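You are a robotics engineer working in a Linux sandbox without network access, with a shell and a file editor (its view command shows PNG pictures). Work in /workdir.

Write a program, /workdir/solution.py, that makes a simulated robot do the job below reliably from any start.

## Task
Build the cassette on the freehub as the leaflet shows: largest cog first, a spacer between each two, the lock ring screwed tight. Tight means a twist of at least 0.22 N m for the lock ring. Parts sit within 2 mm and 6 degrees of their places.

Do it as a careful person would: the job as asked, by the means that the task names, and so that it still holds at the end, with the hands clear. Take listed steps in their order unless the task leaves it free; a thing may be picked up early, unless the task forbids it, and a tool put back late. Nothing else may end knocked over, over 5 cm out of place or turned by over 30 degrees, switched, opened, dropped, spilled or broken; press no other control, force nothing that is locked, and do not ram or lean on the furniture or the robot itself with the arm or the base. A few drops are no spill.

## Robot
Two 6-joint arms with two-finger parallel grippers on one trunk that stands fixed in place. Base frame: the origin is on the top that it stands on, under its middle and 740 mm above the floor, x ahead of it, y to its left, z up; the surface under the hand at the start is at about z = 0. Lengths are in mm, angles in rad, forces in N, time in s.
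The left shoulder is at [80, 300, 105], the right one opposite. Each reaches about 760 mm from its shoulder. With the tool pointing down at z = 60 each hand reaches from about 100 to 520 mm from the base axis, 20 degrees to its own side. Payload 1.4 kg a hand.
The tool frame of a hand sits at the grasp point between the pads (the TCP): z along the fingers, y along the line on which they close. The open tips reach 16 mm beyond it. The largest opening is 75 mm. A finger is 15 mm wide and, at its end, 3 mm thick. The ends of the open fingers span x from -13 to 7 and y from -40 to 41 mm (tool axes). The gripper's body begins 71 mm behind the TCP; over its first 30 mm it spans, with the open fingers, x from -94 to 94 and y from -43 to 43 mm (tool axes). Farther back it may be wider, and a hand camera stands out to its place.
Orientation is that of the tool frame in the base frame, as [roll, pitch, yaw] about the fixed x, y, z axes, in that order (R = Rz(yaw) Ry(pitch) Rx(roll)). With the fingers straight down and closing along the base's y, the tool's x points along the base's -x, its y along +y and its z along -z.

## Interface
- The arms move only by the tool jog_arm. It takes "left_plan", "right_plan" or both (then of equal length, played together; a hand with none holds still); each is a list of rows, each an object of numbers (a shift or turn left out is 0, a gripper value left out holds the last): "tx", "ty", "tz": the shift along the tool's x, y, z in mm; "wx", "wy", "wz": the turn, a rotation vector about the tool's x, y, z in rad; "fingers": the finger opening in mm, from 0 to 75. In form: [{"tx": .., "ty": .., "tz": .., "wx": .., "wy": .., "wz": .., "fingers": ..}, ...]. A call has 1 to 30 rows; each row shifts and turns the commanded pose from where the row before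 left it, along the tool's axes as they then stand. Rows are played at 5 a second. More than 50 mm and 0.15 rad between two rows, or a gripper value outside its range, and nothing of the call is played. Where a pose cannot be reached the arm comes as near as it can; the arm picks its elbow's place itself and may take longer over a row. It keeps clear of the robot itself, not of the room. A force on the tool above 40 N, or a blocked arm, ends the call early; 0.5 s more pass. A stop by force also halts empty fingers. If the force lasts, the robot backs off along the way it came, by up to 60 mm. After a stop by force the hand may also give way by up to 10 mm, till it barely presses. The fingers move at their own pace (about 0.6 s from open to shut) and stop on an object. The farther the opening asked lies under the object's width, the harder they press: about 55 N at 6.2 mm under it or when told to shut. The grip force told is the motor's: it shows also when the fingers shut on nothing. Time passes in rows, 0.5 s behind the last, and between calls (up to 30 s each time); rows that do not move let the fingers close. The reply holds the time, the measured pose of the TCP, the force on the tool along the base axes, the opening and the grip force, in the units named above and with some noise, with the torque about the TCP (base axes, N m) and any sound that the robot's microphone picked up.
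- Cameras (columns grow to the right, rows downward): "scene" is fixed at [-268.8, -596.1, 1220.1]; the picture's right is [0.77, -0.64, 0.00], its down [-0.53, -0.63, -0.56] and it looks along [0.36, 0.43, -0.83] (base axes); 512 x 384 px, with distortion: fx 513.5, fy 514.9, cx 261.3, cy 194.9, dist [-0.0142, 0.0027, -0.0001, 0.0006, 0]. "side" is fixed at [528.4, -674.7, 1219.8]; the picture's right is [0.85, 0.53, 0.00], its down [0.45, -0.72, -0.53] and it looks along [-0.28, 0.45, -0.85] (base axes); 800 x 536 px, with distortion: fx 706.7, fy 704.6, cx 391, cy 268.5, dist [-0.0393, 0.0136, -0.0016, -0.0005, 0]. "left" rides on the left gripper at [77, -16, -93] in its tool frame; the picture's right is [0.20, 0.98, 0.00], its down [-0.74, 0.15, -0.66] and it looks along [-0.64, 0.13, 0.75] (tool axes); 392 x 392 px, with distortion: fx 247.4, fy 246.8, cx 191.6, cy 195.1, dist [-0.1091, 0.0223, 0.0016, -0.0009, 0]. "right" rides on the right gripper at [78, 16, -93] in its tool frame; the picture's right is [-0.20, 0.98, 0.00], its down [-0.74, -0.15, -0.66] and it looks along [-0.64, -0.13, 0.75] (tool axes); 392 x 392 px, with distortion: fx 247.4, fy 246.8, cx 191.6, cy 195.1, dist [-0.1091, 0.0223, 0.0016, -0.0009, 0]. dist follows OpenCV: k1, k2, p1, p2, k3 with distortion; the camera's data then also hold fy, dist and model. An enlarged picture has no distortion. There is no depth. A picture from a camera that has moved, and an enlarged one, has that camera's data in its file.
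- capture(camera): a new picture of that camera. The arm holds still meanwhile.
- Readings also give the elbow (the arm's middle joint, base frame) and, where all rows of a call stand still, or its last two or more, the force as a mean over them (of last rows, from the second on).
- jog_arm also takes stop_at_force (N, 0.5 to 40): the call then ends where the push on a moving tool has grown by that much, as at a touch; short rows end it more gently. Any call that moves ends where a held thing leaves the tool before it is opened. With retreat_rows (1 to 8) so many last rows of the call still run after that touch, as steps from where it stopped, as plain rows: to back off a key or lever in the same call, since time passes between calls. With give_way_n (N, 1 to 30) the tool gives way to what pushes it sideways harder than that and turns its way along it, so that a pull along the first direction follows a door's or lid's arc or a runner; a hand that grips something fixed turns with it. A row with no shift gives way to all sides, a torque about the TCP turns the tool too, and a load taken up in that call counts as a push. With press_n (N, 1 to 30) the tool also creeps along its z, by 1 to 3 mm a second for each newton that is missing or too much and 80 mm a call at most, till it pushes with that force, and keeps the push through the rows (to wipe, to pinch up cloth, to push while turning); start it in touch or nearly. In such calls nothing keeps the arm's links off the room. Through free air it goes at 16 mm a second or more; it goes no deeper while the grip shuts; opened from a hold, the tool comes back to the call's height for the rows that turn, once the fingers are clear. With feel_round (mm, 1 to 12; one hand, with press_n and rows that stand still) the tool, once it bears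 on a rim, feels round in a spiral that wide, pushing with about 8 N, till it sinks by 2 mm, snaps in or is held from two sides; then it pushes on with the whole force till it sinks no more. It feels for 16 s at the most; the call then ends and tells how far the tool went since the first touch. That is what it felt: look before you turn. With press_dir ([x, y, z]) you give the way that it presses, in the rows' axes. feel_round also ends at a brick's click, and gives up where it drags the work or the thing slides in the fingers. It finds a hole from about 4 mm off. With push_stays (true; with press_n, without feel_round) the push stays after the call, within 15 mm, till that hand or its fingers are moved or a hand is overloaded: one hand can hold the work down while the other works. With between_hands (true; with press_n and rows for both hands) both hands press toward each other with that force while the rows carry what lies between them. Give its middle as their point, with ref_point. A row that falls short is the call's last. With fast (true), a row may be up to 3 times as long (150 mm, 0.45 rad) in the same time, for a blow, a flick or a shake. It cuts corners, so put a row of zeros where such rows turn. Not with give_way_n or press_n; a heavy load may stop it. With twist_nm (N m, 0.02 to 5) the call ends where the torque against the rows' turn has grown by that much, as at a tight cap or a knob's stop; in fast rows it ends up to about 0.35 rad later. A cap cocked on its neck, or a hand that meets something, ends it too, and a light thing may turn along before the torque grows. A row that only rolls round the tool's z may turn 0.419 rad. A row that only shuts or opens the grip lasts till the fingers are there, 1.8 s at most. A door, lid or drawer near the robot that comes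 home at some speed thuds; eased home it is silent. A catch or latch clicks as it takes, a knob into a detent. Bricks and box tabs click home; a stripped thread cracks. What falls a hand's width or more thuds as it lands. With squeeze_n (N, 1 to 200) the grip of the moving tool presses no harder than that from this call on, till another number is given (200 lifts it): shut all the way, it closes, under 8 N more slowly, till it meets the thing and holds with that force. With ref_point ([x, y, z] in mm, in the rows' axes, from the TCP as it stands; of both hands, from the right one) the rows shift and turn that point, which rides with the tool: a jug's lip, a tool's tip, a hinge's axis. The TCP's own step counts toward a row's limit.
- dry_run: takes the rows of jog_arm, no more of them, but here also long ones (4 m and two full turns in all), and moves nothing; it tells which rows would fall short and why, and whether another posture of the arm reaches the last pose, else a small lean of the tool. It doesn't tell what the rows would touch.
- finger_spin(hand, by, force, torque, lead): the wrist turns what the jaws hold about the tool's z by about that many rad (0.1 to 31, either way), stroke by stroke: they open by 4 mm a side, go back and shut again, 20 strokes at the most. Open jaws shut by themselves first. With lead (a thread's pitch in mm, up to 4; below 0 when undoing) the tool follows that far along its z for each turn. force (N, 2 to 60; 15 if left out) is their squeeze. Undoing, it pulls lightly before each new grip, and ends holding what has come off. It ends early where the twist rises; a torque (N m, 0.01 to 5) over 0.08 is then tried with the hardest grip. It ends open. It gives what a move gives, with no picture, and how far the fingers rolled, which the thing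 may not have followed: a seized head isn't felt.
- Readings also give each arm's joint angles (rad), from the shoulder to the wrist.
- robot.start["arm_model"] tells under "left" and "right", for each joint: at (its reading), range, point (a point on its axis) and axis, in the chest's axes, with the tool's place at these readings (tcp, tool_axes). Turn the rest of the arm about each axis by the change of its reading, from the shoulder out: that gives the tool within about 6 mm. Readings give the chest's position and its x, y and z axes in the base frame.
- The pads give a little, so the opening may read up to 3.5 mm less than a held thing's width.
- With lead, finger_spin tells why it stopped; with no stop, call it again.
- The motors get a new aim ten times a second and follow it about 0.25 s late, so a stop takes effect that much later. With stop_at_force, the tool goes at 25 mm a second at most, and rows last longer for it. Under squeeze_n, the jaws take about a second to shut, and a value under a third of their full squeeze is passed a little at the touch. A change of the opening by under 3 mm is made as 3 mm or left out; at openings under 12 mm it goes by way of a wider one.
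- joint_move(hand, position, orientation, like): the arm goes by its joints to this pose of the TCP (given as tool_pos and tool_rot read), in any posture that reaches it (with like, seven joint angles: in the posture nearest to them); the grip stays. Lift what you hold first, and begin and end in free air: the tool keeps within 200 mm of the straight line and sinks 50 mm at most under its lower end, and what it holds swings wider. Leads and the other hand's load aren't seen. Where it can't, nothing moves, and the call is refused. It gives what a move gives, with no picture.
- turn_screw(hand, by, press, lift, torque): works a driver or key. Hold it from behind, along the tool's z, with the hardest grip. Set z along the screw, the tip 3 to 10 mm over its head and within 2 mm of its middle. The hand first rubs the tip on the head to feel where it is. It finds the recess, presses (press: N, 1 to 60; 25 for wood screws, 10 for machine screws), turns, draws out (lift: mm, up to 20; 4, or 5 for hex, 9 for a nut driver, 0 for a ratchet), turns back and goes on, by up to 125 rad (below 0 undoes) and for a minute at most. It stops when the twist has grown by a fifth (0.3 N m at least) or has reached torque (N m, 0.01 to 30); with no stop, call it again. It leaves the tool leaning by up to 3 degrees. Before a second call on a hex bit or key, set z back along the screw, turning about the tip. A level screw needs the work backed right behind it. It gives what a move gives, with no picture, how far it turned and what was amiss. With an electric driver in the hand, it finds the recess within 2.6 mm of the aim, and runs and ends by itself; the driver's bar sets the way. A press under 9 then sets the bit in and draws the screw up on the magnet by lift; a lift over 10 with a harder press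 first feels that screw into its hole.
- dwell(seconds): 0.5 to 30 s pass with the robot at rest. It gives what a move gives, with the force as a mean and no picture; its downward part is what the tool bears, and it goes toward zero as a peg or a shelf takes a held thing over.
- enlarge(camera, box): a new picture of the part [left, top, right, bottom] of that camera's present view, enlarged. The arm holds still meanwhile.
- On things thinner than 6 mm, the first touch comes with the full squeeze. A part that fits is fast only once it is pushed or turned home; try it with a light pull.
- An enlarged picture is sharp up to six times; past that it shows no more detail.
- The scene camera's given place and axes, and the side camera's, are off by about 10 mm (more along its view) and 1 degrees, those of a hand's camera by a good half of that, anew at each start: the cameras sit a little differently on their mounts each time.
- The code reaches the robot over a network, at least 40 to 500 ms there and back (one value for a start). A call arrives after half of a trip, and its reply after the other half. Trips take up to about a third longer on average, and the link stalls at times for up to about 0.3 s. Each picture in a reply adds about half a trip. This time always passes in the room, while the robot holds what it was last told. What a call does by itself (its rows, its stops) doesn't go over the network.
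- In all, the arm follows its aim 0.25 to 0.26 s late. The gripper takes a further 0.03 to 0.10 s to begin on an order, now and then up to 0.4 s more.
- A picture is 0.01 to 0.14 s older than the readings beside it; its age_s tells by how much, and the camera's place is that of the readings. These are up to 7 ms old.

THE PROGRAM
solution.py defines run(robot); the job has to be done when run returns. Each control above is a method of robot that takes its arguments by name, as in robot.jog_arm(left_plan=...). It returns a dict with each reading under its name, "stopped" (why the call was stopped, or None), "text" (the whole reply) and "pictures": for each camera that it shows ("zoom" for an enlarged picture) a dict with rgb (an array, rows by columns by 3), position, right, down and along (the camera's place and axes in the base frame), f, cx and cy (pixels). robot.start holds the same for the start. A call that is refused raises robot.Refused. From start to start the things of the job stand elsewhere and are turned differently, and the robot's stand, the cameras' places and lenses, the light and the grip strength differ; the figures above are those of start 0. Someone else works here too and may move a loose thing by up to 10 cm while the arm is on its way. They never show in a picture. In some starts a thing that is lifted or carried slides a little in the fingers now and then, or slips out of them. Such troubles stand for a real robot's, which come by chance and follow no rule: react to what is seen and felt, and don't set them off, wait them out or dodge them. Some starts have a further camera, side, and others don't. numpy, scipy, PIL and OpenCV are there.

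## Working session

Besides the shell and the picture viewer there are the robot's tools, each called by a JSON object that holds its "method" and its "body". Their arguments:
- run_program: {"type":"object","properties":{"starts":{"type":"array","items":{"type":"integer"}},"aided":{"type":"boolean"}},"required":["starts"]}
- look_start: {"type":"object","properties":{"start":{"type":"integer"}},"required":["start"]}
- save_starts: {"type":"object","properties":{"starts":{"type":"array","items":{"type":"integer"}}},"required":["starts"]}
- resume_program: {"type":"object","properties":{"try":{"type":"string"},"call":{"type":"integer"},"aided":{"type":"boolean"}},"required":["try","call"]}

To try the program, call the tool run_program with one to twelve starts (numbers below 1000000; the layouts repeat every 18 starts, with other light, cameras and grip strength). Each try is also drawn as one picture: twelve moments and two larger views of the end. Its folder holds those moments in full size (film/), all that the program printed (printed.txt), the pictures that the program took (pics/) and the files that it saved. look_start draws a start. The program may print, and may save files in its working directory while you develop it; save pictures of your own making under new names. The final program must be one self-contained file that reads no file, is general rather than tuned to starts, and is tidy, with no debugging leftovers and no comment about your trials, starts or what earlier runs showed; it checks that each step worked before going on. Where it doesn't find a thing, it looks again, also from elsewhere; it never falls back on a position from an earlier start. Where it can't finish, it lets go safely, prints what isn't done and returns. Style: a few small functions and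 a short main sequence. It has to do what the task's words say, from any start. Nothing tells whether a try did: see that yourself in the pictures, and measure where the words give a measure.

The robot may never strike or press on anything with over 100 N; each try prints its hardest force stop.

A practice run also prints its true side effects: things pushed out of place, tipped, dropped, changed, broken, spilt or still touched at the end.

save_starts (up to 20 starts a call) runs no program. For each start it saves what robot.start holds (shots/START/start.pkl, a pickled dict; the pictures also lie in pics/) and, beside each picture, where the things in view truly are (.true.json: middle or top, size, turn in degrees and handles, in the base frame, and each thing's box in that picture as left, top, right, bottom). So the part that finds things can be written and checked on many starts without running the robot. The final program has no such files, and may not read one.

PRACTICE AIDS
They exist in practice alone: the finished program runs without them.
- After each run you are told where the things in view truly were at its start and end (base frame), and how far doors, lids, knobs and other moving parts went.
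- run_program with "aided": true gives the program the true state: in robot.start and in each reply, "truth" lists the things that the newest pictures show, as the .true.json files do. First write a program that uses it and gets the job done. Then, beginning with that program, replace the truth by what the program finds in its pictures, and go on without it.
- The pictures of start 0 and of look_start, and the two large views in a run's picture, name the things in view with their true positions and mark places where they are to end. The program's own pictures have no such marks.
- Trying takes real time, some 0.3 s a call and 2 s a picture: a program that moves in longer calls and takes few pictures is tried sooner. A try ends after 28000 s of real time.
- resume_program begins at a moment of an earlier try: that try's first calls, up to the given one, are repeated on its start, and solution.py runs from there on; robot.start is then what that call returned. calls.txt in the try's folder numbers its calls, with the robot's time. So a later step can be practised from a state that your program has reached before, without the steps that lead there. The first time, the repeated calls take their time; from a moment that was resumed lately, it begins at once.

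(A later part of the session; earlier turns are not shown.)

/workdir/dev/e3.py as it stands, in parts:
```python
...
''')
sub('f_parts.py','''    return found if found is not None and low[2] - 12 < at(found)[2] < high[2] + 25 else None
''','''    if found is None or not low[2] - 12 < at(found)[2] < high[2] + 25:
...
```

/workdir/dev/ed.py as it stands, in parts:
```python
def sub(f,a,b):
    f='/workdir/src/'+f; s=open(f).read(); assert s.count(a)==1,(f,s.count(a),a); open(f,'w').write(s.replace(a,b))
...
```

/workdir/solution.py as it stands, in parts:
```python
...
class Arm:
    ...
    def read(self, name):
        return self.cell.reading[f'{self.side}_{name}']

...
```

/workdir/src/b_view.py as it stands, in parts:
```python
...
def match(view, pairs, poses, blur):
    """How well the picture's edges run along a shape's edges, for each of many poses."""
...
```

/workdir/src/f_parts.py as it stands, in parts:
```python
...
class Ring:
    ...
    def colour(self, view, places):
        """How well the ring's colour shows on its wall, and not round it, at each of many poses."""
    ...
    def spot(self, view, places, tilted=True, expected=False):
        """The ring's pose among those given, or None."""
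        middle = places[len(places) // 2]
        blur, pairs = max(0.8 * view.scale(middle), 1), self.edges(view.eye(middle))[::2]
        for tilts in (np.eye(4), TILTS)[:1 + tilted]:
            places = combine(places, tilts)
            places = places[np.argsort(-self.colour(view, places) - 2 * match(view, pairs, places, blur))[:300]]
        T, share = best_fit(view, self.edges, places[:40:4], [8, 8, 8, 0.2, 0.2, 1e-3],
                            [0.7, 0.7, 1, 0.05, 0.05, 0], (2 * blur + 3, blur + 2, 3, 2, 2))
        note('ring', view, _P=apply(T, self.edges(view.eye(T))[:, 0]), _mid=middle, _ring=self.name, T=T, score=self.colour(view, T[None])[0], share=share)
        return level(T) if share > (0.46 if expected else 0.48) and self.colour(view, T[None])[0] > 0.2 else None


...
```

```bash
cd /workdir && cat src/i_rings.py src/j_main.py src/z_dev.py; cat dev/mk.sh dev/ed.py dev/s7.py
```

```text
# ---------------------------------------------------------------- putting a ring on

SWEEP, TIGHT = 50 * DEG, 0.45


def ring_holds(arm, ring, place):
    """Poses of the tool across a ring, with their cost: best where it is level, and along the rails if on them."""
    ways, leans = grid(around(36), np.array([0, 6, 12, 18]) * DEG)
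    on_rails = 9 < at(place)[2] < 30 and at(place)[1] < -150
    holds = from_above(ways, stance(arm)[1] + leans, 1 if ring is LOCK_RING else 2.3 if on_rails else 3.8)
    cost = 30 * leans + 300 * (place @ holds)[:, 2, 1] ** 2 + 200 * on_rails * np.cos(ways) ** 2
    return holds, cost + 2 * (arm.side == 'left')


def feel_for_ring(arm, ring, place, hold, opening):
    """Closes gently on a ring, each time less deep while the fingers catch on what it lies on; gives its pose."""
    for rise in np.array([0, 1.5, 3]) + (place[2, 2] < np.cos(7 * DEG)):
        arm.settle(pose(22 * Z) @ place @ hold, 2.5)
        arm.grip(opening)
        place = see(arm, ring, place, 10)
        arm.touch_down(pose(rise * Z) @ place @ hold)
        note('down', lift=rise, off=apply(arm.pose(), FINGERTIP) - apply(pose(rise * Z) @ place @ hold, FINGERTIP), F=np.array(arm.read('contact_force')))
        excess = arm.grip(0, GENTLE) - 2 * ring.radius
        note('felt', excess=excess)
        if -4 < excess < 1.5:
            return place
        if excess < 0:
            break
        arm.loosen()
    raise Trouble(f'the {arm.side} hand did not get hold of the {ring.name}')


def take_ring(cell, ring):
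    """Gets a ring into a hand and gives that arm; gives None if the ring is in place on the hub already."""
    if not cell.holder():
        rails = (scan_bench(cell.right, ring, vec(25, y)) for y in (-235, -330)[::-1 if ring is LOCK_RING else 1])
        place, opening = find(cell, ring, rails), 2 * ring.radius + 14
        if round_hub(ring, place) and (ring is LOCK_RING or seated(cell.right, ring)):
            return None
        arm, hold = stand_over(cell, ring, place, opening, lambda arm: ring_holds(arm, ring, place))
        shut_on(arm, ring, feel_for_ring(arm, ring, place, hold, opening), 2 * ring.radius - 4.5, 2 * ring.radius + 0.3)
        lift(arm)
        return arm
    return cell.holder()


def holding_at(arm, place, tilt=0):
    """The tool's pose for a place of its ring, x being toward the arm; tilt lowers the ring's near side."""
    hold = inv(arm.held)
    return turn(Z, stance(arm)[0]) @ pose(place) @ turn(Y, tilt * DEG) @ turn(Z, -bearing(hold[:3, 0])) @ hold


def bring_ring(arm, ring, tilt):
    """Carries a ring to just over the hub's tip; gives the hub's frame as this arm finds it."""
    def measure(span):
        arm.held = inv(arm.pose()) @ see(arm, ring, arm.load(), span)

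    arm.travel(arm.rate(holding_at(arm, [-22, 0, 160], 9))[0])
    measure(8)
    hub = inv(true_on_tip(arm))
    arm.glide(hub @ holding_at(arm, 152 * Z, tilt))
    measure(4)
    goal = hub @ holding_at(arm, (136 + ring.height / 2 + tilt / 6) * Z, tilt)
    arm.settle(goal, 0.8, at(arm.held), 24)
    note('above', miss=norm(at(arm.load()) - at(goal @ arm.held)), held=arm.held)
    return hub


def hook_spacer(arm, ring):
    """Dips the spacer's near side past the ribs' tops, draws it against them and levels it on the way down."""
    hub = bring_ring(arm, ring, 11)
    for out, z, tilt in ((0, 126, 11), (3, 119, 11), (-5, 118, 10)):
        arm.glide(hub @ holding_at(arm, [out, 0, z], tilt), 3, rest=1)
        note('hook', place=apply(turn(Z, -stance(arm)[0]) @ inv(hub), at(arm.load())), F=apply(turn(Z, -stance(arm)[0]), arm.read('contact_force')))
    sink(arm, hub @ holding_at(arm, [-2, 0, max(arm.cell.stack + 1, 110)], 2))
    arm.grip(2 * ring.radius + 12)
    arm.glide(hub @ holding_at(arm, 150 * Z), 8)


def add_spacer(cell, ring):
    arm = take_ring(cell, ring)
    if arm:
        hook_spacer(arm, ring)
        if not seated(arm, ring):
            raise Trouble('the spacer does not sit on the stack')


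def start_thread(arm, ring):
    """Stirs the lock ring onto its thread and gives it the first part of a turn."""
    hub, t = bring_ring(arm, ring, 0), np.linspace(0, 1, 16)
    arm.follow(hub @ holding_at(arm, polar(1.5 * np.sin(np.pi * t), 6 * np.pi * t, 141 - 14 * t)), rest=1)
    sink(arm, hub @ holding_at(arm, 129 * Z))
    arm.follow(hub @ turn(Z, -SWEEP * t) @ holding_at(arm, 127 * Z), rest=1, twist_nm=TIGHT)
    note('first', loc=inv(hub) @ arm.pose() @ arm.held, F=np.array(arm.read('contact_force')))
    arm.grip(60)
    return hub


def screw_down(arm, hub):
    """Turns the lock ring stroke by stroke, till two strokes running end on the torque."""
    way, pitch = stance(arm)
    stroke = hub @ pose(127 * Z) @ from_above(way + np.linspace(SWEEP, -SWEEP, 16), pitch + 4 * DEG, 0)
    arm.settle(stroke[-1], 2, FINGERTIP)
    stops = 0
    for _ in range(40):
        reached = norm(untwist(inv(arm.pose()) @ stroke)[:, 3:], axis=1).argmin()
        arm.follow(stroke[max(reached, 1)::-1])
        arm.settle(stroke[0], 2, FINGERTIP)
        if abs(arm.grip(0) - 2 * LOCK_RING.radius + 1) < 2:
            stops = 0 if arm.follow(stroke, rest=1, twist_nm=TIGHT) else stops + 1
        note('stroke', k=_, w=arm.read('gripper_width'), stops=stops, M=np.array(arm.read('wrist_torque')), loc=inv(hub) @ arm.pose() @ inv(stroke[0]) @ hub @ pose(127 * Z)) if stops or _ % 5 == 0 else 0
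        arm.grip(60)
        if stops == 2:
            break
    arm.glide(pose(25 * Z) @ arm.pose())
    return stops == 2


def add_lock_ring(cell, ring):
    cell.rack = 0
    holder = take_ring(cell, ring)
    arm = holder or cell.right
    hub = start_thread(arm, ring) if holder else hover(arm, 60)
    if not (screw_down(arm, hub) and seated(arm, ring)):
        raise Trouble('the lock ring is not tight')


# ---------------------------------------------------------------- the job

def withdraw(cell):
    """Gets the hands out of whatever went wrong; what they still hold, they keep unless it is stuck."""
    for arm in cell.arms:
        if not arm.holding():
            arm.loosen()
    for arm in sorted(cell.arms, key=Arm.holding):
        if arm.holding() and arm.clearance(arm.read_joints(), alone=True) < 12:
            arm.glide(pose(30 * Z) @ arm.pose(), rest=1)
            if norm(arm.lead()) > 22:
                arm.anchor()
                arm.grip(arm.read('gripper_width') + 10)
        if not arm.holding():
            if arm.clearance(arm.read_joints()) < 12:
                arm.glide(arm.pose() @ back(50))
            arm.park()


def persist(cell, task, *arguments):
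    """Carries out a task, and starts it afresh when something goes wrong; a grip that keeps failing is given up."""
    failures_in_hand = 0
    for cell.attempt in range(16):
        try:
            if cell.attempt:
                withdraw(cell)
            if failures_in_hand == 4:
                let_go(cell)
            return task(cell, *arguments)
        except Lost:
            raise
        except Trouble as trouble:
            print(f'{trouble}; trying again')
            note('trouble', why=str(trouble)[:150])
            failures_in_hand = failures_in_hand % 4 + 1 if cell.holder() else 0
    raise Lost('it went wrong too many times')


def let_go(cell):
    """Lays what the hands still hold on the free bench before the hub, and parks the arms."""
    for arm, side in zip(cell.arms, (1, -1)):
        if arm.holding():
            goals = pose([-130, 90 * side, 0]) @ from_above(around(12), 20 * DEG, 0)
            goals = pose(vec(0, 0, 6 - apply(goals @ arm.held, arm.part.balls)[..., 2].min(1))) @ goals
            arm.glide(goals[arm.choose(*arm.rate(pose(45 * Z) @ goals))])
            arm.grip(min(arm.read('gripper_width') + 20, 75))
            arm.glide(pose(45 * Z) @ arm.pose())
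        arm.park()


def get_ready(cell):
    persist(cell, learn_fingers)
    persist(cell, find_hub)
    for arm in cell.arms:
        persist(cell, learn_arm, arm)
    cell.ground = 5


def steps():
    for teeth in (28, 24, 21, 18, 16, 14):
        yield add_cog, Cog(teeth)
        yield (add_spacer, SPACER) if teeth > 14 else (add_lock_ring, LOCK_RING)


def add(cell, task, part):
    persist(cell, task, part)
    cell.stack, cell.clue, cell.tried = cell.stack + part.height, None, []


def run(robot):
    cell, to_do = Cell(robot), list(steps())
    try:
        get_ready(cell)
        while to_do:
            add(cell, *to_do[0])
            to_do.pop(0)
        print('The cassette is built and its lock ring is tight.')
    except Trouble as trouble:
        print(f'Giving up: {trouble}. Not done: ' + ', '.join(part.name for _, part in to_do))
    try:
        persist(cell, let_go)
    except Trouble:
        print('The hands could not be got clear.')


import pickle, time, traceback
np.set_printoptions(precision=2, suppress=True, linewidth=200)
LOG, TRACE = [], []
def say(*a): print(*a, file=open('dev.txt', 'a'))
CELL = []
def note(tag, view=None, **kw):
    if not CELL or CELL[0].robot is None: LOG.append(dict(tag=tag, view=view, n=0, **kw)); return
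    c = CELL[0]
    LOG.append(dict(tag=tag, n=c.robot.n, view=None if view is None else {k: v for k, v in view.__dict__.items() if k != 'tones'}, truth=c.robot.truth, **kw))
    say(f'[{c.robot.n}]', tag, {k: ((untwist(v) * [1, 1, 1, 57.3, 57.3, 57.3]).round(1).tolist() if np.shape(v) == (4, 4) else round(float(v), 2) if isinstance(v, (float, np.floating)) else np.round(v, 2).tolist() if isinstance(v, np.ndarray) else v) for k, v in kw.items() if k[0] != '_'})
class Counter:
    def __init__(s, robot, n=0): s.r = robot; s.start = robot.start; s.n = n; s.Refused = robot.Refused; s.truth = robot.start.get('truth')
    def __getattr__(s, name):
        def f(**kw):
            s.n += 1; r = getattr(s.r, name)(**kw)
            if r.get('truth'): s.truth = r['truth']
            if name == 'jog_arm':
                side = 'left' if 'left_plan' in kw else 'right'
                TRACE.append((s.n, side, [f.name for f in traceback.extract_stack()[-8:-3]], r[side + '_contact_force'], r[side + '_tool_pos'], at(getattr(CELL[0], side).sent).copy(), r[side + '_joint angles']))
            if any(w in r.get('text','').lower() for w in ('crack','thud','click')): say(f'[{s.n}] SOUND', [x for x in r['text'].split('\n') if any(w in x.lower() for w in ('crack','thud','click'))])
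            if r.get('stopped'): say(f'[{s.n}] STOP', name, r['stopped'][:90])
            return r
        return f
def checkpoint(name, **extra):
    c = CELL[0]
    st = dict(cell={k: v for k, v in c.__dict__.items() if k not in ('robot', 'left', 'right', 'arms', 'lenses', 'reading')}, lenses={k: {a: b for a, b in v.__dict__.items() if a != 'tones'} for k, v in c.lenses.items()},
              arms=[{k: (v and v.name if k == 'part' else v) for k, v in a.__dict__.items() if k != 'cell'} for a in c.arms], n=c.robot.n, extra=extra, reading={k: v for k, v in c.reading.items() if k != 'pictures'})
    pickle.dump(st, open(f'cp_{name}.pkl', 'wb')); say('checkpoint', name, c.robot.n)
def restore(robot, path):
    st = pickle.load(open(path, 'rb')); c = Cell.__new__(Cell); c.clue = None; c.tried = []; c.attempt = 0; c.leaflet = LEAFLET; c.chance = np.random.default_rng(0); c.__dict__.update(st['cell']); c.rack = min(c.rack, 60) if c.rack < 60 or 'tried' in st['cell'] else min(c.rack / 2 - 4, 60); c.reading = st['reading']
    c.robot = Counter(robot, st['n']) if robot else None
    c.lenses = {k: mkview(d) for k, d in st['lenses'].items()}
    c.arms = []
    for d in st['arms']:
        a = Arm.__new__(Arm); a.part = a.held = None; a.width = a.opening = 0; a.__dict__.update(d); a.part = mkpart(a.part); a.cell = c; c.arms.append(a)
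    c.left, c.right = c.arms; CELL[:] = [c]; c.extra = st['extra']; return c
def mkpart(n): return n and (SPACER if n == 'spacer' else LOCK_RING if n == 'lock ring' else Cog(int(n[:2])))
def mkview(d):
    v = View.__new__(View); v.__dict__.update(d); v.tones = cv2.GaussianBlur(np.sqrt(v.rgb.astype(np.float32) / 255), (0, 0), 0.8); return v
def fresh(robot):
    c = Cell(Counter(robot)); CELL[:] = [c]; return c
def run(robot):
    try: experiment(robot)
    except Exception as e: say(traceback.format_exc()[-1500:]); print('FAILED', repr(e)[:150])
    finally: pickle.dump(LOG, open('log.pkl', 'wb')); pickle.dump(TRACE, open('trace.pkl', 'wb'))
#!/bin/bash
cd /workdir; cat src/[a-z]_*.py dev/$1.py > solution.py; python3 -m py_compile solution.py; rm -rf __pycache__
def sub(f,a,b):
    f='/workdir/src/'+f; s=open(f).read(); assert s.count(a)==1,(f,s.count(a),a); open(f,'w').write(s.replace(a,b))
def between(f,a,b,new):
    f='/workdir/src/'+f; s=open(f).read(); i=s.index(a); j=s.index(b,i+1) if b else len(s); open(f,'w').write(s[:i]+new+s[j:])
import sys,glob,re
for d in sorted(glob.glob(f'/workdir/runs/{sys.argv[1]}*')):
    print(d.split('/')[-1]); part=None; out=[]
    for l in open(d+'/dev.txt'):
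        l=l.rstrip()
        if l.startswith('PART'): out.append('  '+l[5:]+':')
        elif l.startswith('DROP'): out[-1]+=' DROP '+re.sub(r'\s+',' ',l.split(' ',2)[2].replace('cog ','').replace('ring ','')).replace("'",'').replace(', glide, follow]',']').replace(', travel]',']')
        elif 'trouble' in l and 'purpose' not in l and out: out[-1]+=' |'+l.split(']')[0][1:]+' '+l.split("'why': ")[1][5:55]
        elif l.startswith('checkpoint p'): out[-1]+=' OK@'+l.split()[-1]
        elif 'Lost' in l and 'raise' not in l: out.append(l[-80:])
        elif 'STOP' in l and 'force' in l: out[-1]+=' FORCE'
    print('\n'.join(o[:600] for o in out))
```

```bash
cd /workdir && python3 - <<'E'
import glob,re,ast
rows=[]
for f in sorted(glob.glob('runs/04[0-9]*/dev.txt')):
    for l in open(f):
        m=re.match(r'\[(\d+)\] ring (\{.*\})',l)
        if m:
            d=ast.literal_eval(m.group(2))
            if d['share']>0.46 and d['score']<0.26: rows.append((f.split('/')[1],m.group(1),d['share'],d['score'],d['T']))
for r in rows: print(r)
E
```

```text
('043_start216', '281', 0.5, 0.0, [10.1, 21.6, 92.4, 3.3, -2.3, 0.2])
('046_start307', '400', 0.56, -0.0, [77.6, -353.3, 3.3, -15.7, -17.4, 0.2])
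('046_start309', '467', 0.67, -0.0, [78.0, -353.3, 16.2, -0.6, -0.7, 0.0])
('048_start512', '818', 0.86, 0.24, [53.0, -104.3, 3.6, -0.2, 0.2, -0.0])
('048_start517', '190', 0.51, -0.0, [20.9, 13.5, 87.5, 1.3, -2.8, 0.0])
('049_start523', '901', 0.79, -0.01, [75.1, -352.5, 20.8, -0.5, 0.7, 0.0])
('049_start523', '903', 0.72, -0.01, [75.3, -351.9, 21.3, -0.9, 0.5, -0.1])
('049_start523', '907', 0.77, -0.0, [80.0, -355.2, 16.3, -0.6, -0.2, 0.0])
('049_start523', '909', 0.62, -0.01, [70.9, -351.6, 29.6, -1.6, 3.6, -0.3])
('049_start523', '911', 0.57, -0.01, [76.9, -351.3, 19.0, 0.2, 0.3, 0.1])
('049_start523', '931', 0.78, -0.01, [75.1, -352.2, 20.9, -0.6, 1.0, -0.0])
('049_start523', '933', 0.77, -0.01, [72.3, -350.7, 24.3, -0.9, 1.9, -0.1])
('049_start523', '936', 0.49, -0.0, [197.4, 51.9, 13.9, 17.3, 15.1, -0.2])
('049_start523', '1174', 0.71, 0.18, [29.3, -85.9, 3.1, -0.4, -0.0, 0.3])
('049_start523', '1175', 0.91, 0.15, [29.4, -86.1, 3.0, -0.2, -0.0, -0.0])
('049_start523', '1186', 0.72, 0.2, [30.6, -87.1, 3.2, -0.3, 0.0, 0.2])
('049_start523', '1187', 0.87, 0.14, [30.8, -87.4, 3.3, -0.2, -0.2, 0.0])
('049_start523', '1199', 0.74, 0.21, [29.2, -86.0, 3.3, -0.3, 0.0, -0.0])
('049_start526', '944', 0.96, 0.14, [60.9, -338.4, 15.0, -0.8, -11.5, -0.1])
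('049_start526', '951', 0.69, 0.15, [61.2, -335.1, 16.0, -0.5, -11.1, -0.0])
('049_start526', '952', 0.74, 0.18, [61.3, -335.2, 16.1, -0.6, -11.2, -0.1])
('049_start526', '957', 0.96, 0.21, [61.0, -339.5, 14.8, -1.1, -11.6, 1.1])
('049_start526', '958', 0.59, 0.2, [59.9, -339.8, 16.8, -0.4, -11.0, 0.0])
```

```bash
cd /workdir && python3 - <<'E'
exec(open('dev/ed.py').read())
sub('f_parts.py',"self.colour(view, T[None])[0] > 0.2 else None","self.colour(view, T[None])[0] > 0.1 else None")
E
python3 dev/final.py && python3 -m py_compile solution.py && rm -rf __pycache__ && cp solution.py dev/final_v3.py && cp -r src dev/old9; grep -n "note\|open(\|pickle" solution.py | head
```

```text
lines 1469 longer than 120: 0
```

{"method": "run_program", "body": {"starts": [600,601,602,603,604,605,606,607,608,609,610,611]}}

```text
start 600: the program ran to its end; ended at 1496 s after 679 calls; force stops 0; side effects: none; picture: runs/050_start600/film.png
truly, at the start (base frame, mm): twenty-eight tooth cog middle [340.0, 343.0, 65.0], turned 90.0 degrees; cog spacer middle [267.0, -161.0, 14.0], turned -94.0 degrees; twenty-four tooth cog middle [340.0, 243.0, 57.0], turned 90.0 degrees; cog spacer middle [266.0, -235.0, 14.0], turned -86.0 degrees; twenty-one tooth cog middle [340.0, 443.0, 50.0], turned 90.0 degrees; cog spacer middle [270.0, -300.0, 17.0], turned -90.0 degrees; eighteen tooth cog middle [339.0, 195.0, 44.0], turned 0.0 degrees; cog spacer middle [354.0, -161.0, 14.0], turned -90.0 degrees; sixteen tooth cog middle [339.0, 295.0, 40.0], turned 0.0 degrees; cog spacer middle [360.0, -225.0, 17.0], turned -90.0 degrees; fourteen tooth cog middle [338.0, 395.0, 36.0], turned 0.0 degrees; lock ring middle [360.0, -300.0, 20.0], turned -90.0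 degrees; leaflet middle [584.0, 112.0, 133.0], turned -93.0 degrees; enamel mug middle [630.0, -530.0, 40.0], turned -76.0 degrees; small enamel tin middle [630.0, 630.0, 36.0], turned -110.0 degrees
truly, at the end (base frame, mm): twenty-eight tooth cog middle [290.0, 49.0, 93.0], turned -170.0 degrees; cog spacer middle [290.0, 50.0, 112.0], turned -124.0 degrees; twenty-four tooth cog middle [289.0, 50.0, 99.0], turned -171.0 degrees; cog spacer middle [290.0, 50.0, 107.0], turned -118.0 degrees; twenty-one tooth cog middle [289.0, 50.0, 104.0], turned -171.0 degrees; cog spacer middle [290.0, 50.0, 118.0], turned 57.0 degrees; eighteen tooth cog middle [290.0, 50.0, 110.0], turned -172.0 degrees; cog spacer middle [290.0, 50.0, 101.0], turned -120.0 degrees; sixteen tooth cog middle [290.0, 50.0, 115.0], turned -173.0 degrees; cog spacer middle [290.0, 50.0, 96.0], turned -122.0 degrees; fourteen tooth cog middle [290.0, 50.0, 121.0], turned -169.0 degrees; lock ring middle [290.0, 50.0, 127.0], turned 19.0 degrees; leaflet middle [584.0, 112.0, 133.0], turned -93.0 degrees; enamel mug middle [630.0, -530.0, 40.0], turned -76.0 degrees
The cassette is built and its lock ring is tight.

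start 601: the program ran to its end; ended at 1466 s after 665 calls; force stops 0; side effects: none; picture: runs/050_start601/film.png
truly, at the start (base frame, mm): twenty-eight tooth cog middle [340.0, 293.0, 65.0], turned 90.0 degrees; cog spacer middle [264.0, -207.0, 15.0], turned -91.0 degrees; twenty-four tooth cog middle [340.0, 193.0, 57.0], turned 90.0 degrees; cog spacer middle [272.0, -273.0, 17.0], turned -90.0 degrees; twenty-one tooth cog middle [340.0, 393.0, 50.0], turned 90.0 degrees; cog spacer middle [274.0, -342.0, 15.0], turned -91.0 degrees; eighteen tooth cog middle [339.0, 145.0, 44.0], turned 0.0 degrees; cog spacer middle [360.0, -200.0, 17.0], turned -90.0 degrees; sixteen tooth cog middle [339.0, 245.0, 40.0], turned 0.0 degrees; cog spacer middle [360.0, -275.0, 17.0], turned -90.0 degrees; fourteen tooth cog middle [338.0, 345.0, 36.0], turned 0.0 degrees; lock ring middle [359.0, -340.0, 19.0], turned -92.0 degrees; leaflet middle [526.0, 94.0, 133.0], turned -92.0 degrees; enamel mug middle [630.0, -580.0, 40.0], turned -76.0 degrees; small enamel tin middle [630.0, 580.0, 36.0], turned -110.0 degrees
truly, at the end (base frame, mm): twenty-eight tooth cog middle [289.0, 0.0, 93.0], turned -169.0 degrees; cog spacer middle [290.0, 0.0, 112.0], turned -135.0 degrees; twenty-four tooth cog middle [289.0, -1.0, 99.0], turned -170.0 degrees; cog spacer middle [290.0, 0.0, 107.0], turned -129.0 degrees; twenty-one tooth cog middle [290.0, 0.0, 104.0], turned -170.0 degrees; cog spacer middle [290.0, 0.0, 118.0], turned -129.0 degrees; eighteen tooth cog middle [290.0, 0.0, 109.0], turned -172.0 degrees; cog spacer middle [290.0, 1.0, 101.0], turned -129.0 degrees; sixteen tooth cog middle [290.0, 0.0, 115.0], turned -174.0 degrees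; cog spacer middle [290.0, 0.0, 96.0], turned -129.0 degrees; fourteen tooth cog middle [290.0, 0.0, 121.0], turned -167.0 degrees; lock ring middle [290.0, 0.0, 127.0], turned 9.0 degrees; leaflet middle [526.0, 94.0, 133.0], turned -92.0 degrees; enamel mug middle [630.0, -580.0, 40.0], turned -76.0 degrees; small enamel tin middle [630.0, 580.0, 36.0], turned -110.0 degrees
The cassette is built and its lock ring is tight.

start 602: the program ran to its end; ended at 1460 s after 691 calls; force stops 0; side effects: none; picture: runs/050_start602/film.png
truly, at the start (base frame, mm): twenty-eight tooth cog middle [340.0, 243.0, 65.0], turned 90.0 degrees; cog spacer middle [270.0, -263.0, 15.0], turned -90.0 degrees; twenty-four tooth cog middle [340.0, 143.0, 57.0], turned 90.0 degrees; cog spacer middle [270.0, -325.0, 17.0], turned -90.0 degrees; twenty-one tooth cog middle [340.0, 343.0, 50.0], turned 90.0 degrees; cog spacer middle [270.0, -400.0, 17.0], turned -90.0 degrees; eighteen tooth cog middle [339.0, 95.0, 44.0], turned 0.0 degrees; cog spacer middle [360.0, -250.0, 17.0], turned -90.0 degrees; sixteen tooth cog middle [339.0, 195.0, 40.0], turned 0.0 degrees; cog spacer middle [365.0, -326.0, 17.0], turned -90.0 degrees; fourteen tooth cog middle [338.0, 295.0, 36.0], turned 0.0 degrees; lock ring middle [360.0, -400.0, 20.0], turned -90.0 degrees; leaflet middle [556.0, -56.0, 133.0], turned -96.0 degrees; small enamel tin middle [630.0, 530.0, 36.0], turned -110.0 degrees; enamel mug middle [630.0, -630.0, 40.0], turned -76.0 degrees
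truly, at the end (base frame, mm): twenty-eight tooth cog middle [290.0, -50.0, 93.0], turned -170.0 degrees; cog spacer middle [290.0, -50.0, 101.0], turned -139.0 degrees; twenty-four tooth cog middle [290.0, -50.0, 99.0], turned -169.0 degrees; cog spacer middle [290.0, -50.0, 112.0], turned 45.0 degrees; twenty-one tooth cog middle [290.0, -50.0, 104.0], turned -171.0 degrees; cog spacer middle [290.0, -50.0, 118.0], turned 45.0 degrees; eighteen tooth cog middle [289.0, -50.0, 109.0], turned -171.0 degrees; cog spacer middle [290.0, -50.0, 96.0], turned -134.0 degrees; sixteen tooth cog middle [289.0, -50.0, 115.0], turned -171.0 degrees; cog spacer middle [290.0, -50.0, 107.0], turned -134.0 degrees; fourteen tooth cog middle [290.0, -50.0, 121.0], turned -171.0 degrees; lock ring middle [290.0, -50.0, 127.0], turned 4.0 degrees; leaflet middle [556.0, -56.0, 133.0], turned -96.0 degrees; small enamel tin middle [630.0, 530.0, 36.0], turned -110.0 degrees
The cassette is built and its lock ring is tight.

start 603: the program ran to its end; ended at 1446 s after 653 calls; force stops 0; side effects: none; picture: runs/050_start603/film.png
truly, at the start (base frame, mm): twenty-eight tooth cog middle [340.0, 343.0, 65.0], turned 90.0 degrees; cog spacer middle [266.0, -163.0, 14.0], turned -87.0 degrees; twenty-four tooth cog middle [340.0, 243.0, 57.0], turned 90.0 degrees; cog spacer middle [266.0, -225.0, 17.0], turned -92.0 degrees; twenty-one tooth cog middle [340.0, 443.0, 50.0], turned 90.0 degrees; cog spacer middle [270.0, -300.0, 17.0], turned -90.0 degrees; eighteen tooth cog middle [339.0, 195.0, 44.0], turned 0.0 degrees; cog spacer middle [360.0, -150.0, 17.0], turned -90.0 degrees; sixteen tooth cog middle [339.0, 295.0, 40.0], turned 0.0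 degrees; cog spacer middle [360.0, -225.0, 17.0], turned -90.0 degrees; fourteen tooth cog middle [338.0, 395.0, 36.0], turned 0.0 degrees; lock ring middle [360.0, -300.0, 20.0], turned -90.0 degrees; enamel mug middle [630.0, -530.0, 40.0], turned -76.0 degrees; leaflet middle [591.0, -12.0, 133.0], turned -88.0 degrees; small enamel tin middle [630.0, 630.0, 36.0], turned -110.0 degrees
truly, at the end (base frame, mm): twenty-eight tooth cog middle [289.0, 50.0, 93.0], turned -170.0 degrees; cog spacer middle [290.0, 50.0, 112.0], turned -108.0 degrees; twenty-four tooth cog middle [289.0, 49.0, 99.0], turned -170.0 degrees; cog spacer middle [290.0, 50.0, 101.0], turned -124.0 degrees; twenty-one tooth cog middle [290.0, 50.0, 104.0], turned -170.0 degrees; cog spacer middle [290.0, 50.0, 118.0], turned -122.0 degrees; eighteen tooth cog middle [290.0, 50.0, 109.0], turned -171.0 degrees; cog spacer middle [290.0, 50.0, 96.0], turned -122.0 degrees; sixteen tooth cog middle [290.0, 49.0, 115.0], turned -172.0 degrees; cog spacer middle [290.0, 50.0, 107.0], turned -122.0 degrees; fourteen tooth cog middle [290.0, 50.0, 121.0], turned -173.0 degrees; lock ring middle [290.0, 50.0, 127.0], turned 9.0 degrees; leaflet middle [591.0, -12.0, 133.0], turned -88.0 degrees; enamel mug middle [630.0, -530.0, 40.0], turned -76.0 degrees
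the right hand did not get hold of the spacer; trying again
The cassette is built and its lock ring is tight.

start 604: the program ran to its end; ended at 1432 s after 656 calls; force stops 0; side effects: none; picture: runs/050_start604/film.png
truly, at the start (base frame, mm): twenty-eight tooth cog middle [340.0, 343.0, 65.0], turned 90.0 degrees; cog spacer middle [270.0, -150.0, 17.0], turned -90.0 degrees; twenty-four tooth cog middle [340.0, 243.0, 57.0], turned 90.0 degrees; cog spacer middle [268.0, -215.0, 14.0], turned -92.0 degrees; twenty-one tooth cog middle [340.0, 443.0, 50.0], turned 90.0 degrees; cog spacer middle [277.0, -307.0, 15.0], turned -91.0 degrees; eighteen tooth cog middle [339.0, 195.0, 44.0], turned 0.0 degrees; cog spacer middle [360.0, -150.0, 17.0], turned -90.0 degrees; sixteen tooth cog middle [339.0, 295.0, 40.0], turned 0.0 degrees; cog spacer middle [360.0, -225.0, 17.0], turned -90.0 degrees; fourteen tooth cog middle [338.0, 395.0, 36.0], turned 0.0 degrees; lock ring middle [360.0, -300.0, 20.0], turned -90.0 degrees; leaflet middle [585.0, 53.0, 133.0], turned -92.0 degrees; enamel mug middle [630.0, -530.0, 40.0], turned -76.0 degrees; small enamel tin middle [630.0, 630.0, 36.0], turned -110.0 degrees
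truly, at the end (base frame, mm): twenty-eight tooth cog middle [289.0, 50.0, 93.0], turned -170.0 degrees; cog spacer middle [290.0, 50.0, 112.0], turned -126.0 degrees; twenty-four tooth cog middle [289.0, 49.0, 99.0], turned -170.0 degrees; cog spacer middle [290.0, 50.0, 101.0], turned -128.0 degrees; twenty-one tooth cog middle [290.0, 50.0, 104.0], turned -168.0 degrees; cog spacer middle [290.0, 50.0, 118.0], turned 62.0 degrees; eighteen tooth cog middle [289.0, 50.0, 109.0], turned -171.0 degrees; cog spacer middle [290.0, 50.0, 96.0], turned -124.0 degrees; sixteen tooth cog middle [290.0, 50.0, 115.0], turned -172.0 degrees; cog spacer middle [290.0, 50.0, 107.0], turned -125.0 degrees; fourteen tooth cog middle [291.0, 50.0, 121.0], turned -171.0 degrees; lock ring middle [290.0, 50.0, 127.0], turned 12.0 degrees; leaflet middle [585.0, 53.0, 133.0], turned -92.0 degrees; enamel mug middle [630.0, -530.0, 40.0], turned -76.0 degrees
the spacer does not sit on the stack; trying again
The cassette is built and its lock ring is tight.

start 605: the program ran to its end; ended at 1723 s after 692 calls; force stops 0; side effects: none; picture: runs/050_start605/film.png
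truly, at the start (base frame, mm): twenty-eight tooth cog middle [342.0, 295.0, 65.0], turned 180.0 degrees; cog spacer middle [270.0, -200.0, 17.0], turned -90.0 degrees; twenty-four tooth cog middle [340.0, 193.0, 57.0], turned 90.0 degrees; cog spacer middle [273.0, -275.0, 17.0], turned -84.0 degrees; twenty-one tooth cog middle [340.0, 393.0, 50.0], turned 90.0 degrees; cog spacer middle [270.0, -350.0, 17.0], turned -90.0 degrees; eighteen tooth cog middle [339.0, 145.0, 44.0], turned 0.0 degrees; cog spacer middle [360.0, -200.0, 17.0], turned -90.0 degrees; sixteen tooth cog middle [339.0, 245.0, 40.0], turned 0.0 degrees; cog spacer middle [355.0, -275.0, 17.0], turned -89.0 degrees; fourteen tooth cog middle [338.0, 345.0, 36.0], turned 0.0 degrees; lock ring middle [360.0, -350.0, 20.0], turned -90.0 degrees; leaflet middle [540.0, 11.0, 133.0], turned -82.0 degrees; enamel mug middle [630.0, -580.0, 40.0], turned -76.0 degrees; small enamel tin middle [630.0, 580.0, 36.0], turned -110.0 degrees
truly, at the end (base frame, mm): twenty-eight tooth cog middle [289.0, -1.0, 93.0], turned -170.0 degrees; cog spacer middle [289.0, 0.0, 107.0], turned -129.0 degrees; twenty-four tooth cog middle [290.0, -1.0, 99.0], turned -170.0 degrees; cog spacer middle [290.0, 1.0, 112.0], turned -125.0 degrees; twenty-one tooth cog middle [291.0, 0.0, 104.0], turned -171.0 degrees; cog spacer middle [290.0, 0.0, 118.0], turned 49.0 degrees; eighteen tooth cog middle [289.0, 0.0, 110.0], turned -171.0 degrees; cog spacer middle [289.0, 0.0, 101.0], turned -131.0 degrees; sixteen tooth cog middle [290.0, 0.0, 115.0], turned -173.0 degrees; cog spacer middle [289.0, 0.0, 96.0], turned -128.0 degrees; fourteen tooth cog middle [290.0, 0.0, 121.0], turned -8.0 degrees; lock ring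 middle [290.0, 0.0, 127.0], turned 29.0 degrees; leaflet middle [540.0, 11.0, 133.0], turned -82.0 degrees; small enamel tin middle [630.0, 580.0, 36.0], turned -110.0 degrees; enamel mug middle [630.0, -580.0, 40.0], turned -76.0 degrees
the left arm: the 14T cog slipped out; trying again
The cassette is built and its lock ring is tight.

start 606: the program ran to its end; ended at 1508 s after 676 calls; force stops 0; side effects: none; picture: runs/050_start606/film.png
truly, at the start (base frame, mm): twenty-eight tooth cog middle [340.0, 343.0, 65.0], turned 90.0 degrees; cog spacer middle [270.0, -150.0, 17.0], turned -90.0 degrees; twenty-four tooth cog middle [340.0, 243.0, 57.0], turned 90.0 degrees; cog spacer middle [269.0, -216.0, 15.0], turned -88.0 degrees; twenty-one tooth cog middle [340.0, 443.0, 50.0], turned 90.0 degrees; cog spacer middle [269.0, -288.0, 14.0], turned -87.0 degrees; eighteen tooth cog middle [339.0, 195.0, 44.0], turned 0.0 degrees; cog spacer middle [360.0, -150.0, 17.0], turned -90.0 degrees; sixteen tooth cog middle [339.0, 295.0, 40.0], turned 0.0 degrees; cog spacer middle [362.0, -224.0, 17.0], turned -87.0 degrees; fourteen tooth cog middle [338.0, 395.0, 36.0], turned 0.0 degrees; lock ring middle [367.0, -291.0, 18.0], turned -90.0 degrees; leaflet middle [527.0, 64.0, 133.0], turned -96.0 degrees; enamel mug middle [630.0, -530.0, 40.0], turned -76.0 degrees; small enamel tin middle [630.0, 630.0, 36.0], turned -110.0 degrees
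truly, at the end (base frame, mm): twenty-eight tooth cog middle [290.0, 49.0, 93.0], turned -170.0 degrees; cog spacer middle [290.0, 50.0, 112.0], turned -125.0 degrees; twenty-four tooth cog middle [289.0, 50.0, 99.0], turned -171.0 degrees; cog spacer middle [290.0, 50.0, 107.0], turned 56.0 degrees; twenty-one tooth cog middle [289.0, 50.0, 104.0], turned -171.0 degrees; cog spacer middle [290.0, 50.0, 118.0], turned -123.0 degrees; eighteen tooth cog middle [290.0, 50.0, 109.0], turned -173.0 degrees; cog spacer middle [290.0, 50.0, 96.0], turned -123.0 degrees; sixteen tooth cog middle [290.0, 50.0, 115.0], turned -173.0 degrees; cog spacer middle [290.0, 50.0, 101.0], turned -121.0 degrees; fourteen tooth cog middle [290.0, 50.0, 121.0], turned -169.0 degrees; lock ring middle [290.0, 50.0, 127.0], turned -169.0 degrees; leaflet middle [527.0, 64.0, 133.0], turned -96.0 degrees; enamel mug middle [630.0, -530.0, 40.0], turned -76.0 degrees
The cassette is built and its lock ring is tight.

start 607: the program ran to its end; ended at 1543 s after 676 calls; force stops 0; side effects: none; picture: runs/050_start607/film.png
truly, at the start (base frame, mm): twenty-eight tooth cog middle [290.0, 343.0, 65.0], turned 90.0 degrees; cog spacer middle [220.0, -150.0, 17.0], turned -90.0 degrees; twenty-four tooth cog middle [290.0, 243.0, 57.0], turned 90.0 degrees; cog spacer middle [220.0, -225.0, 17.0], turned -90.0 degrees; twenty-one tooth cog middle [290.0, 443.0, 50.0], turned 90.0 degrees; cog spacer middle [217.0, -298.0, 17.0], turned -84.0 degrees; eighteen tooth cog middle [289.0, 195.0, 44.0], turned 0.0 degrees; cog spacer middle [304.0, -142.0, 15.0], turned -92.0 degrees; sixteen tooth cog middle [289.0, 295.0, 40.0], turned 0.0 degrees; cog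 spacer middle [312.0, -215.0, 14.0], turned -84.0 degrees; fourteen tooth cog middle [288.0, 395.0, 36.0], turned 0.0 degrees; lock ring middle [310.0, -300.0, 20.0], turned -90.0 degrees; enamel mug middle [580.0, -530.0, 40.0], turned -76.0 degrees; leaflet middle [541.0, -11.0, 133.0], turned -91.0 degrees; small enamel tin middle [580.0, 630.0, 36.0], turned -110.0 degrees
truly, at the end (base frame, mm): twenty-eight tooth cog middle [239.0, 50.0, 93.0], turned -170.0 degrees; cog spacer middle [240.0, 50.0, 112.0], turned -118.0 degrees; twenty-four tooth cog middle [239.0, 49.0, 99.0], turned -171.0 degrees; cog spacer middle [240.0, 50.0, 107.0], turned -118.0 degrees; twenty-one tooth cog middle [240.0, 50.0, 104.0], turned -170.0 degrees; cog spacer middle [240.0, 51.0, 118.0], turned 66.0 degrees; eighteen tooth cog middle [240.0, 49.0, 110.0], turned -172.0 degrees; cog spacer middle [240.0, 50.0, 96.0], turned -120.0 degrees; sixteen tooth cog middle [240.0, 50.0, 115.0], turned -173.0 degrees; cog spacer middle [240.0, 50.0, 101.0], turned -108.0 degrees; fourteen tooth cog middle [240.0, 50.0, 121.0], turned -174.0 degrees; lock ring middle [240.0, 50.0, 127.0], turned 22.0 degrees; leaflet middle [541.0, -11.0, 133.0], turned -91.0 degrees; enamel mug middle [580.0, -530.0, 40.0], turned -76.0 degrees; small enamel tin middle [580.0, 630.0, 36.0], turned -110.0 degrees
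The cassette is built and its lock ring is tight.

start 608: the program ran to its end; ended at 1593 s after 751 calls; force stops 0; side effects: none; picture: runs/050_start608/film.png
truly, at the start (base frame, mm): twenty-eight tooth cog middle [340.0, 443.0, 65.0], turned 90.0 degrees; cog spacer middle [270.0, -50.0, 17.0], turned -90.0 degrees; twenty-four tooth cog middle [340.0, 343.0, 57.0], turned 90.0 degrees; cog spacer middle [269.0, -136.0, 14.0], turned -82.0 degrees; twenty-one tooth cog middle [340.0, 543.0, 50.0], turned 90.0 degrees; cog spacer middle [270.0, -200.0, 17.0], turned -90.0 degrees; eighteen tooth cog middle [339.0, 295.0, 44.0], turned 0.0 degrees; cog spacer middle [360.0, -50.0, 17.0], turned -90.0 degrees; sixteen tooth cog middle [339.0, 395.0, 40.0], turned 0.0 degrees; cog spacer middle [360.0, -125.0, 17.0], turned -90.0 degrees; fourteen tooth cog middle [338.0, 495.0, 36.0], turned 0.0 degrees; lock ring middle [360.0, -200.0, 20.0], turned -90.0 degrees; enamel mug middle [630.0, -430.0, 40.0], turned -76.0 degrees; leaflet middle [552.0, 28.0, 133.0], turned -90.0 degrees
truly, at the end (base frame, mm): twenty-eight tooth cog middle [289.0, 149.0, 93.0], turned -170.0 degrees; cog spacer middle [290.0, 150.0, 101.0], turned 161.0 degrees; twenty-four tooth cog middle [290.0, 150.0, 99.0], turned -169.0 degrees; cog spacer middle [290.0, 150.0, 112.0], turned -98.0 degrees; twenty-one tooth cog middle [290.0, 150.0, 104.0], turned -167.0 degrees; cog spacer middle [290.0, 150.0, 118.0], turned -102.0 degrees; eighteen tooth cog middle [289.0, 150.0, 109.0], turned -169.0 degrees; cog spacer middle [290.0, 150.0, 107.0], turned -113.0 degrees; sixteen tooth cog middle [290.0, 150.0, 115.0], turned -168.0 degrees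; cog spacer middle [290.0, 150.0, 96.0], turned -116.0 degrees; fourteen tooth cog middle [290.0, 150.0, 121.0], turned -174.0 degrees; lock ring middle [290.0, 150.0, 127.0], turned -160.0 degrees; enamel mug middle [630.0, -430.0, 40.0], turned -76.0 degrees; leaflet middle [552.0, 28.0, 133.0], turned -90.0 degrees
the spacer does not sit on the stack; trying again
The cassette is built and its lock ring is tight.

start 609: the program ran to its end; ended at 1661 s after 694 calls; force stops 0; side effects: none; picture: runs/050_start609/film.png
truly, at the start (base frame, mm): twenty-eight tooth cog middle [340.0, 293.0, 65.0], turned 90.0 degrees; cog spacer middle [273.0, -210.0, 14.0], turned -94.0 degrees; twenty-four tooth cog middle [340.0, 193.0, 57.0], turned 90.0 degrees; cog spacer middle [270.0, -275.0, 17.0], turned -90.0 degrees; twenty-one tooth cog middle [340.0, 393.0, 50.0], turned 90.0 degrees; cog spacer middle [270.0, -350.0, 17.0], turned -90.0 degrees; eighteen tooth cog middle [339.0, 145.0, 44.0], turned 0.0 degrees; cog spacer middle [360.0, -201.0, 17.0], turned -87.0 degrees; sixteen tooth cog middle [339.0, 245.0, 40.0], turned 0.0 degrees; cog spacer middle [357.0, -275.0, 17.0], turned -89.0 degrees; fourteen tooth cog middle [338.0, 345.0, 36.0], turned 0.0 degrees; lock ring middle [366.0, -341.0, 18.0], turned -92.0 degrees; leaflet middle [557.0, 37.0, 133.0], turned -85.0 degrees; enamel mug middle [630.0, -580.0, 40.0], turned -76.0 degrees; small enamel tin middle [630.0, 580.0, 36.0], turned -110.0 degrees
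truly, at the end (base frame, mm): twenty-eight tooth cog middle [289.0, 0.0, 93.0], turned -169.0 degrees; cog spacer middle [290.0, 0.0, 96.0], turned -131.0 degrees; twenty-four tooth cog middle [289.0, -1.0, 99.0], turned -170.0 degrees; cog spacer middle [291.0, 0.0, 107.0], turned -125.0 degrees; twenty-one tooth cog middle [290.0, -1.0, 104.0], turned -170.0 degrees; cog spacer middle [290.0, 0.0, 118.0], turned 54.0 degrees; eighteen tooth cog middle [290.0, -1.0, 110.0], turned -172.0 degrees; cog spacer middle [290.0, 0.0, 112.0], turned -121.0 degrees; sixteen tooth cog middle [289.0, 0.0, 115.0], turned -171.0 degrees; cog spacer middle [290.0, 0.0, 101.0], turned -125.0 degrees; fourteen tooth cog middle [289.0, -1.0, 121.0], turned -170.0 degrees; lock ring middle [290.0, 0.0, 127.0], turned 150.0 degrees; leaflet middle [557.0, 37.0, 133.0], turned -85.0 degrees; enamel mug middle [630.0, -580.0, 40.0], turned -76.0 degrees; small enamel tin middle [630.0, 580.0, 36.0], turned -110.0 degrees
the 24T cog does not go over the hub; trying again
The cassette is built and its lock ring is tight.

start 610: the program ran to its end; ended at 1760 s after 700 calls; force stops 0; side effects: none; picture: runs/050_start610/film.png
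truly, at the start (base frame, mm): twenty-eight tooth cog middle [340.0, 343.0, 65.0], turned 90.0 degrees; cog spacer middle [275.0, -159.0, 14.0], turned -93.0 degrees; twenty-four tooth cog middle [340.0, 243.0, 57.0], turned 90.0 degrees; cog spacer middle [270.0, -225.0, 17.0], turned -90.0 degrees; twenty-one tooth cog middle [340.0, 443.0, 50.0], turned 90.0 degrees; cog spacer middle [273.0, -308.0, 17.0], turned -91.0 degrees; eighteen tooth cog middle [339.0, 195.0, 44.0], turned 0.0 degrees; cog spacer middle [357.0, -151.0, 17.0], turned -88.0 degrees; sixteen tooth cog middle [339.0, 295.0, 40.0], turned 0.0 degrees; cog spacer middle [359.0, -227.0, 17.0], turned -86.0 degrees; fourteen tooth cog middle [338.0, 395.0, 36.0], turned 0.0 degrees; lock ring middle [360.0, -300.0, 20.0], turned -90.0 degrees; leaflet middle [563.0, -38.0, 133.0], turned -78.0 degrees; enamel mug middle [630.0, -530.0, 40.0], turned -76.0 degrees; small enamel tin middle [630.0, 630.0, 36.0], turned -110.0 degrees
truly, at the end (base frame, mm): twenty-eight tooth cog middle [290.0, 50.0, 93.0], turned -169.0 degrees; cog spacer middle [290.0, 50.0, 112.0], turned -128.0 degrees; twenty-four tooth cog middle [289.0, 50.0, 99.0], turned -170.0 degrees; cog spacer middle [290.0, 50.0, 107.0], turned -123.0 degrees; twenty-one tooth cog middle [290.0, 50.0, 104.0], turned -170.0 degrees; cog spacer middle [290.0, 50.0, 118.0], turned -78.0 degrees; eighteen tooth cog middle [290.0, 50.0, 110.0], turned -172.0 degrees; cog spacer middle [290.0, 50.0, 96.0], turned -120.0 degrees; sixteen tooth cog middle [289.0, 50.0, 115.0], turned -172.0 degrees; cog spacer middle [290.0, 50.0, 101.0], turned -119.0 degrees; fourteen tooth cog middle [290.0, 50.0, 121.0], turned -169.0 degrees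; lock ring middle [290.0, 50.0, 127.0], turned 17.0 degrees; leaflet middle [563.0, -38.0, 133.0], turned -78.0 degrees; enamel mug middle [630.0, -530.0, 40.0], turned -76.0 degrees
the right hand did not get hold of the spacer; trying again
The cassette is built and its lock ring is tight.

start 611: the program ran to its end; ended at 1548 s after 694 calls; force stops 0; side effects: none; picture: runs/050_start611/film.png
truly, at the start (base frame, mm): twenty-eight tooth cog middle [340.0, 393.0, 65.0], turned 90.0 degrees; cog spacer middle [270.0, -100.0, 17.0], turned -90.0 degrees; twenty-four tooth cog middle [340.0, 293.0, 57.0], turned 90.0 degrees; cog spacer middle [270.0, -175.0, 17.0], turned -90.0 degrees; twenty-one tooth cog middle [340.0, 493.0, 50.0], turned 90.0 degrees; cog spacer middle [270.0, -250.0, 17.0], turned -90.0 degrees; eighteen tooth cog middle [339.0, 245.0, 44.0], turned 0.0 degrees; cog spacer middle [362.0, -100.0, 17.0], turned -90.0 degrees; sixteen tooth cog middle [339.0, 345.0, 40.0], turned 0.0 degrees; cog spacer middle [360.0, -175.0, 17.0], turned -90.0 degrees; fourteen tooth cog middle [338.0, 445.0, 36.0], turned 0.0 degrees; lock ring middle [362.0, -239.0, 19.0], turned -95.0 degrees; leaflet middle [582.0, 186.0, 133.0], turned -78.0 degrees; enamel mug middle [630.0, -480.0, 40.0], turned -76.0 degrees
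truly, at the end (base frame, mm): twenty-eight tooth cog middle [289.0, 99.0, 93.0], turned -170.0 degrees; cog spacer middle [290.0, 100.0, 107.0], turned -118.0 degrees; twenty-four tooth cog middle [289.0, 100.0, 99.0], turned -169.0 degrees; cog spacer middle [290.0, 100.0, 112.0], turned -117.0 degrees; twenty-one tooth cog middle [290.0, 100.0, 104.0], turned -168.0 degrees; cog spacer middle [290.0, 100.0, 118.0], turned -115.0 degrees; eighteen tooth cog middle [290.0, 100.0, 110.0], turned -168.0 degrees; cog spacer middle [290.0, 100.0, 101.0], turned -119.0 degrees; sixteen tooth cog middle [290.0, 100.0, 115.0], turned -170.0 degrees; cog spacer middle [289.0, 100.0, 96.0], turned -129.0 degrees; fourteen tooth cog middle [290.0, 100.0, 121.0], turned -168.0 degrees; lock ring middle [290.0, 100.0, 127.0], turned 26.0 degrees; leaflet middle [582.0, 186.0, 133.0], turned -78.0 degrees; enamel mug middle [630.0, -480.0, 40.0], turned -76.0 degrees
the spacer does not sit on the stack; trying again
the left hand did not get hold of the spacer; trying again
The cassette is built and its lock ring is tight.
```

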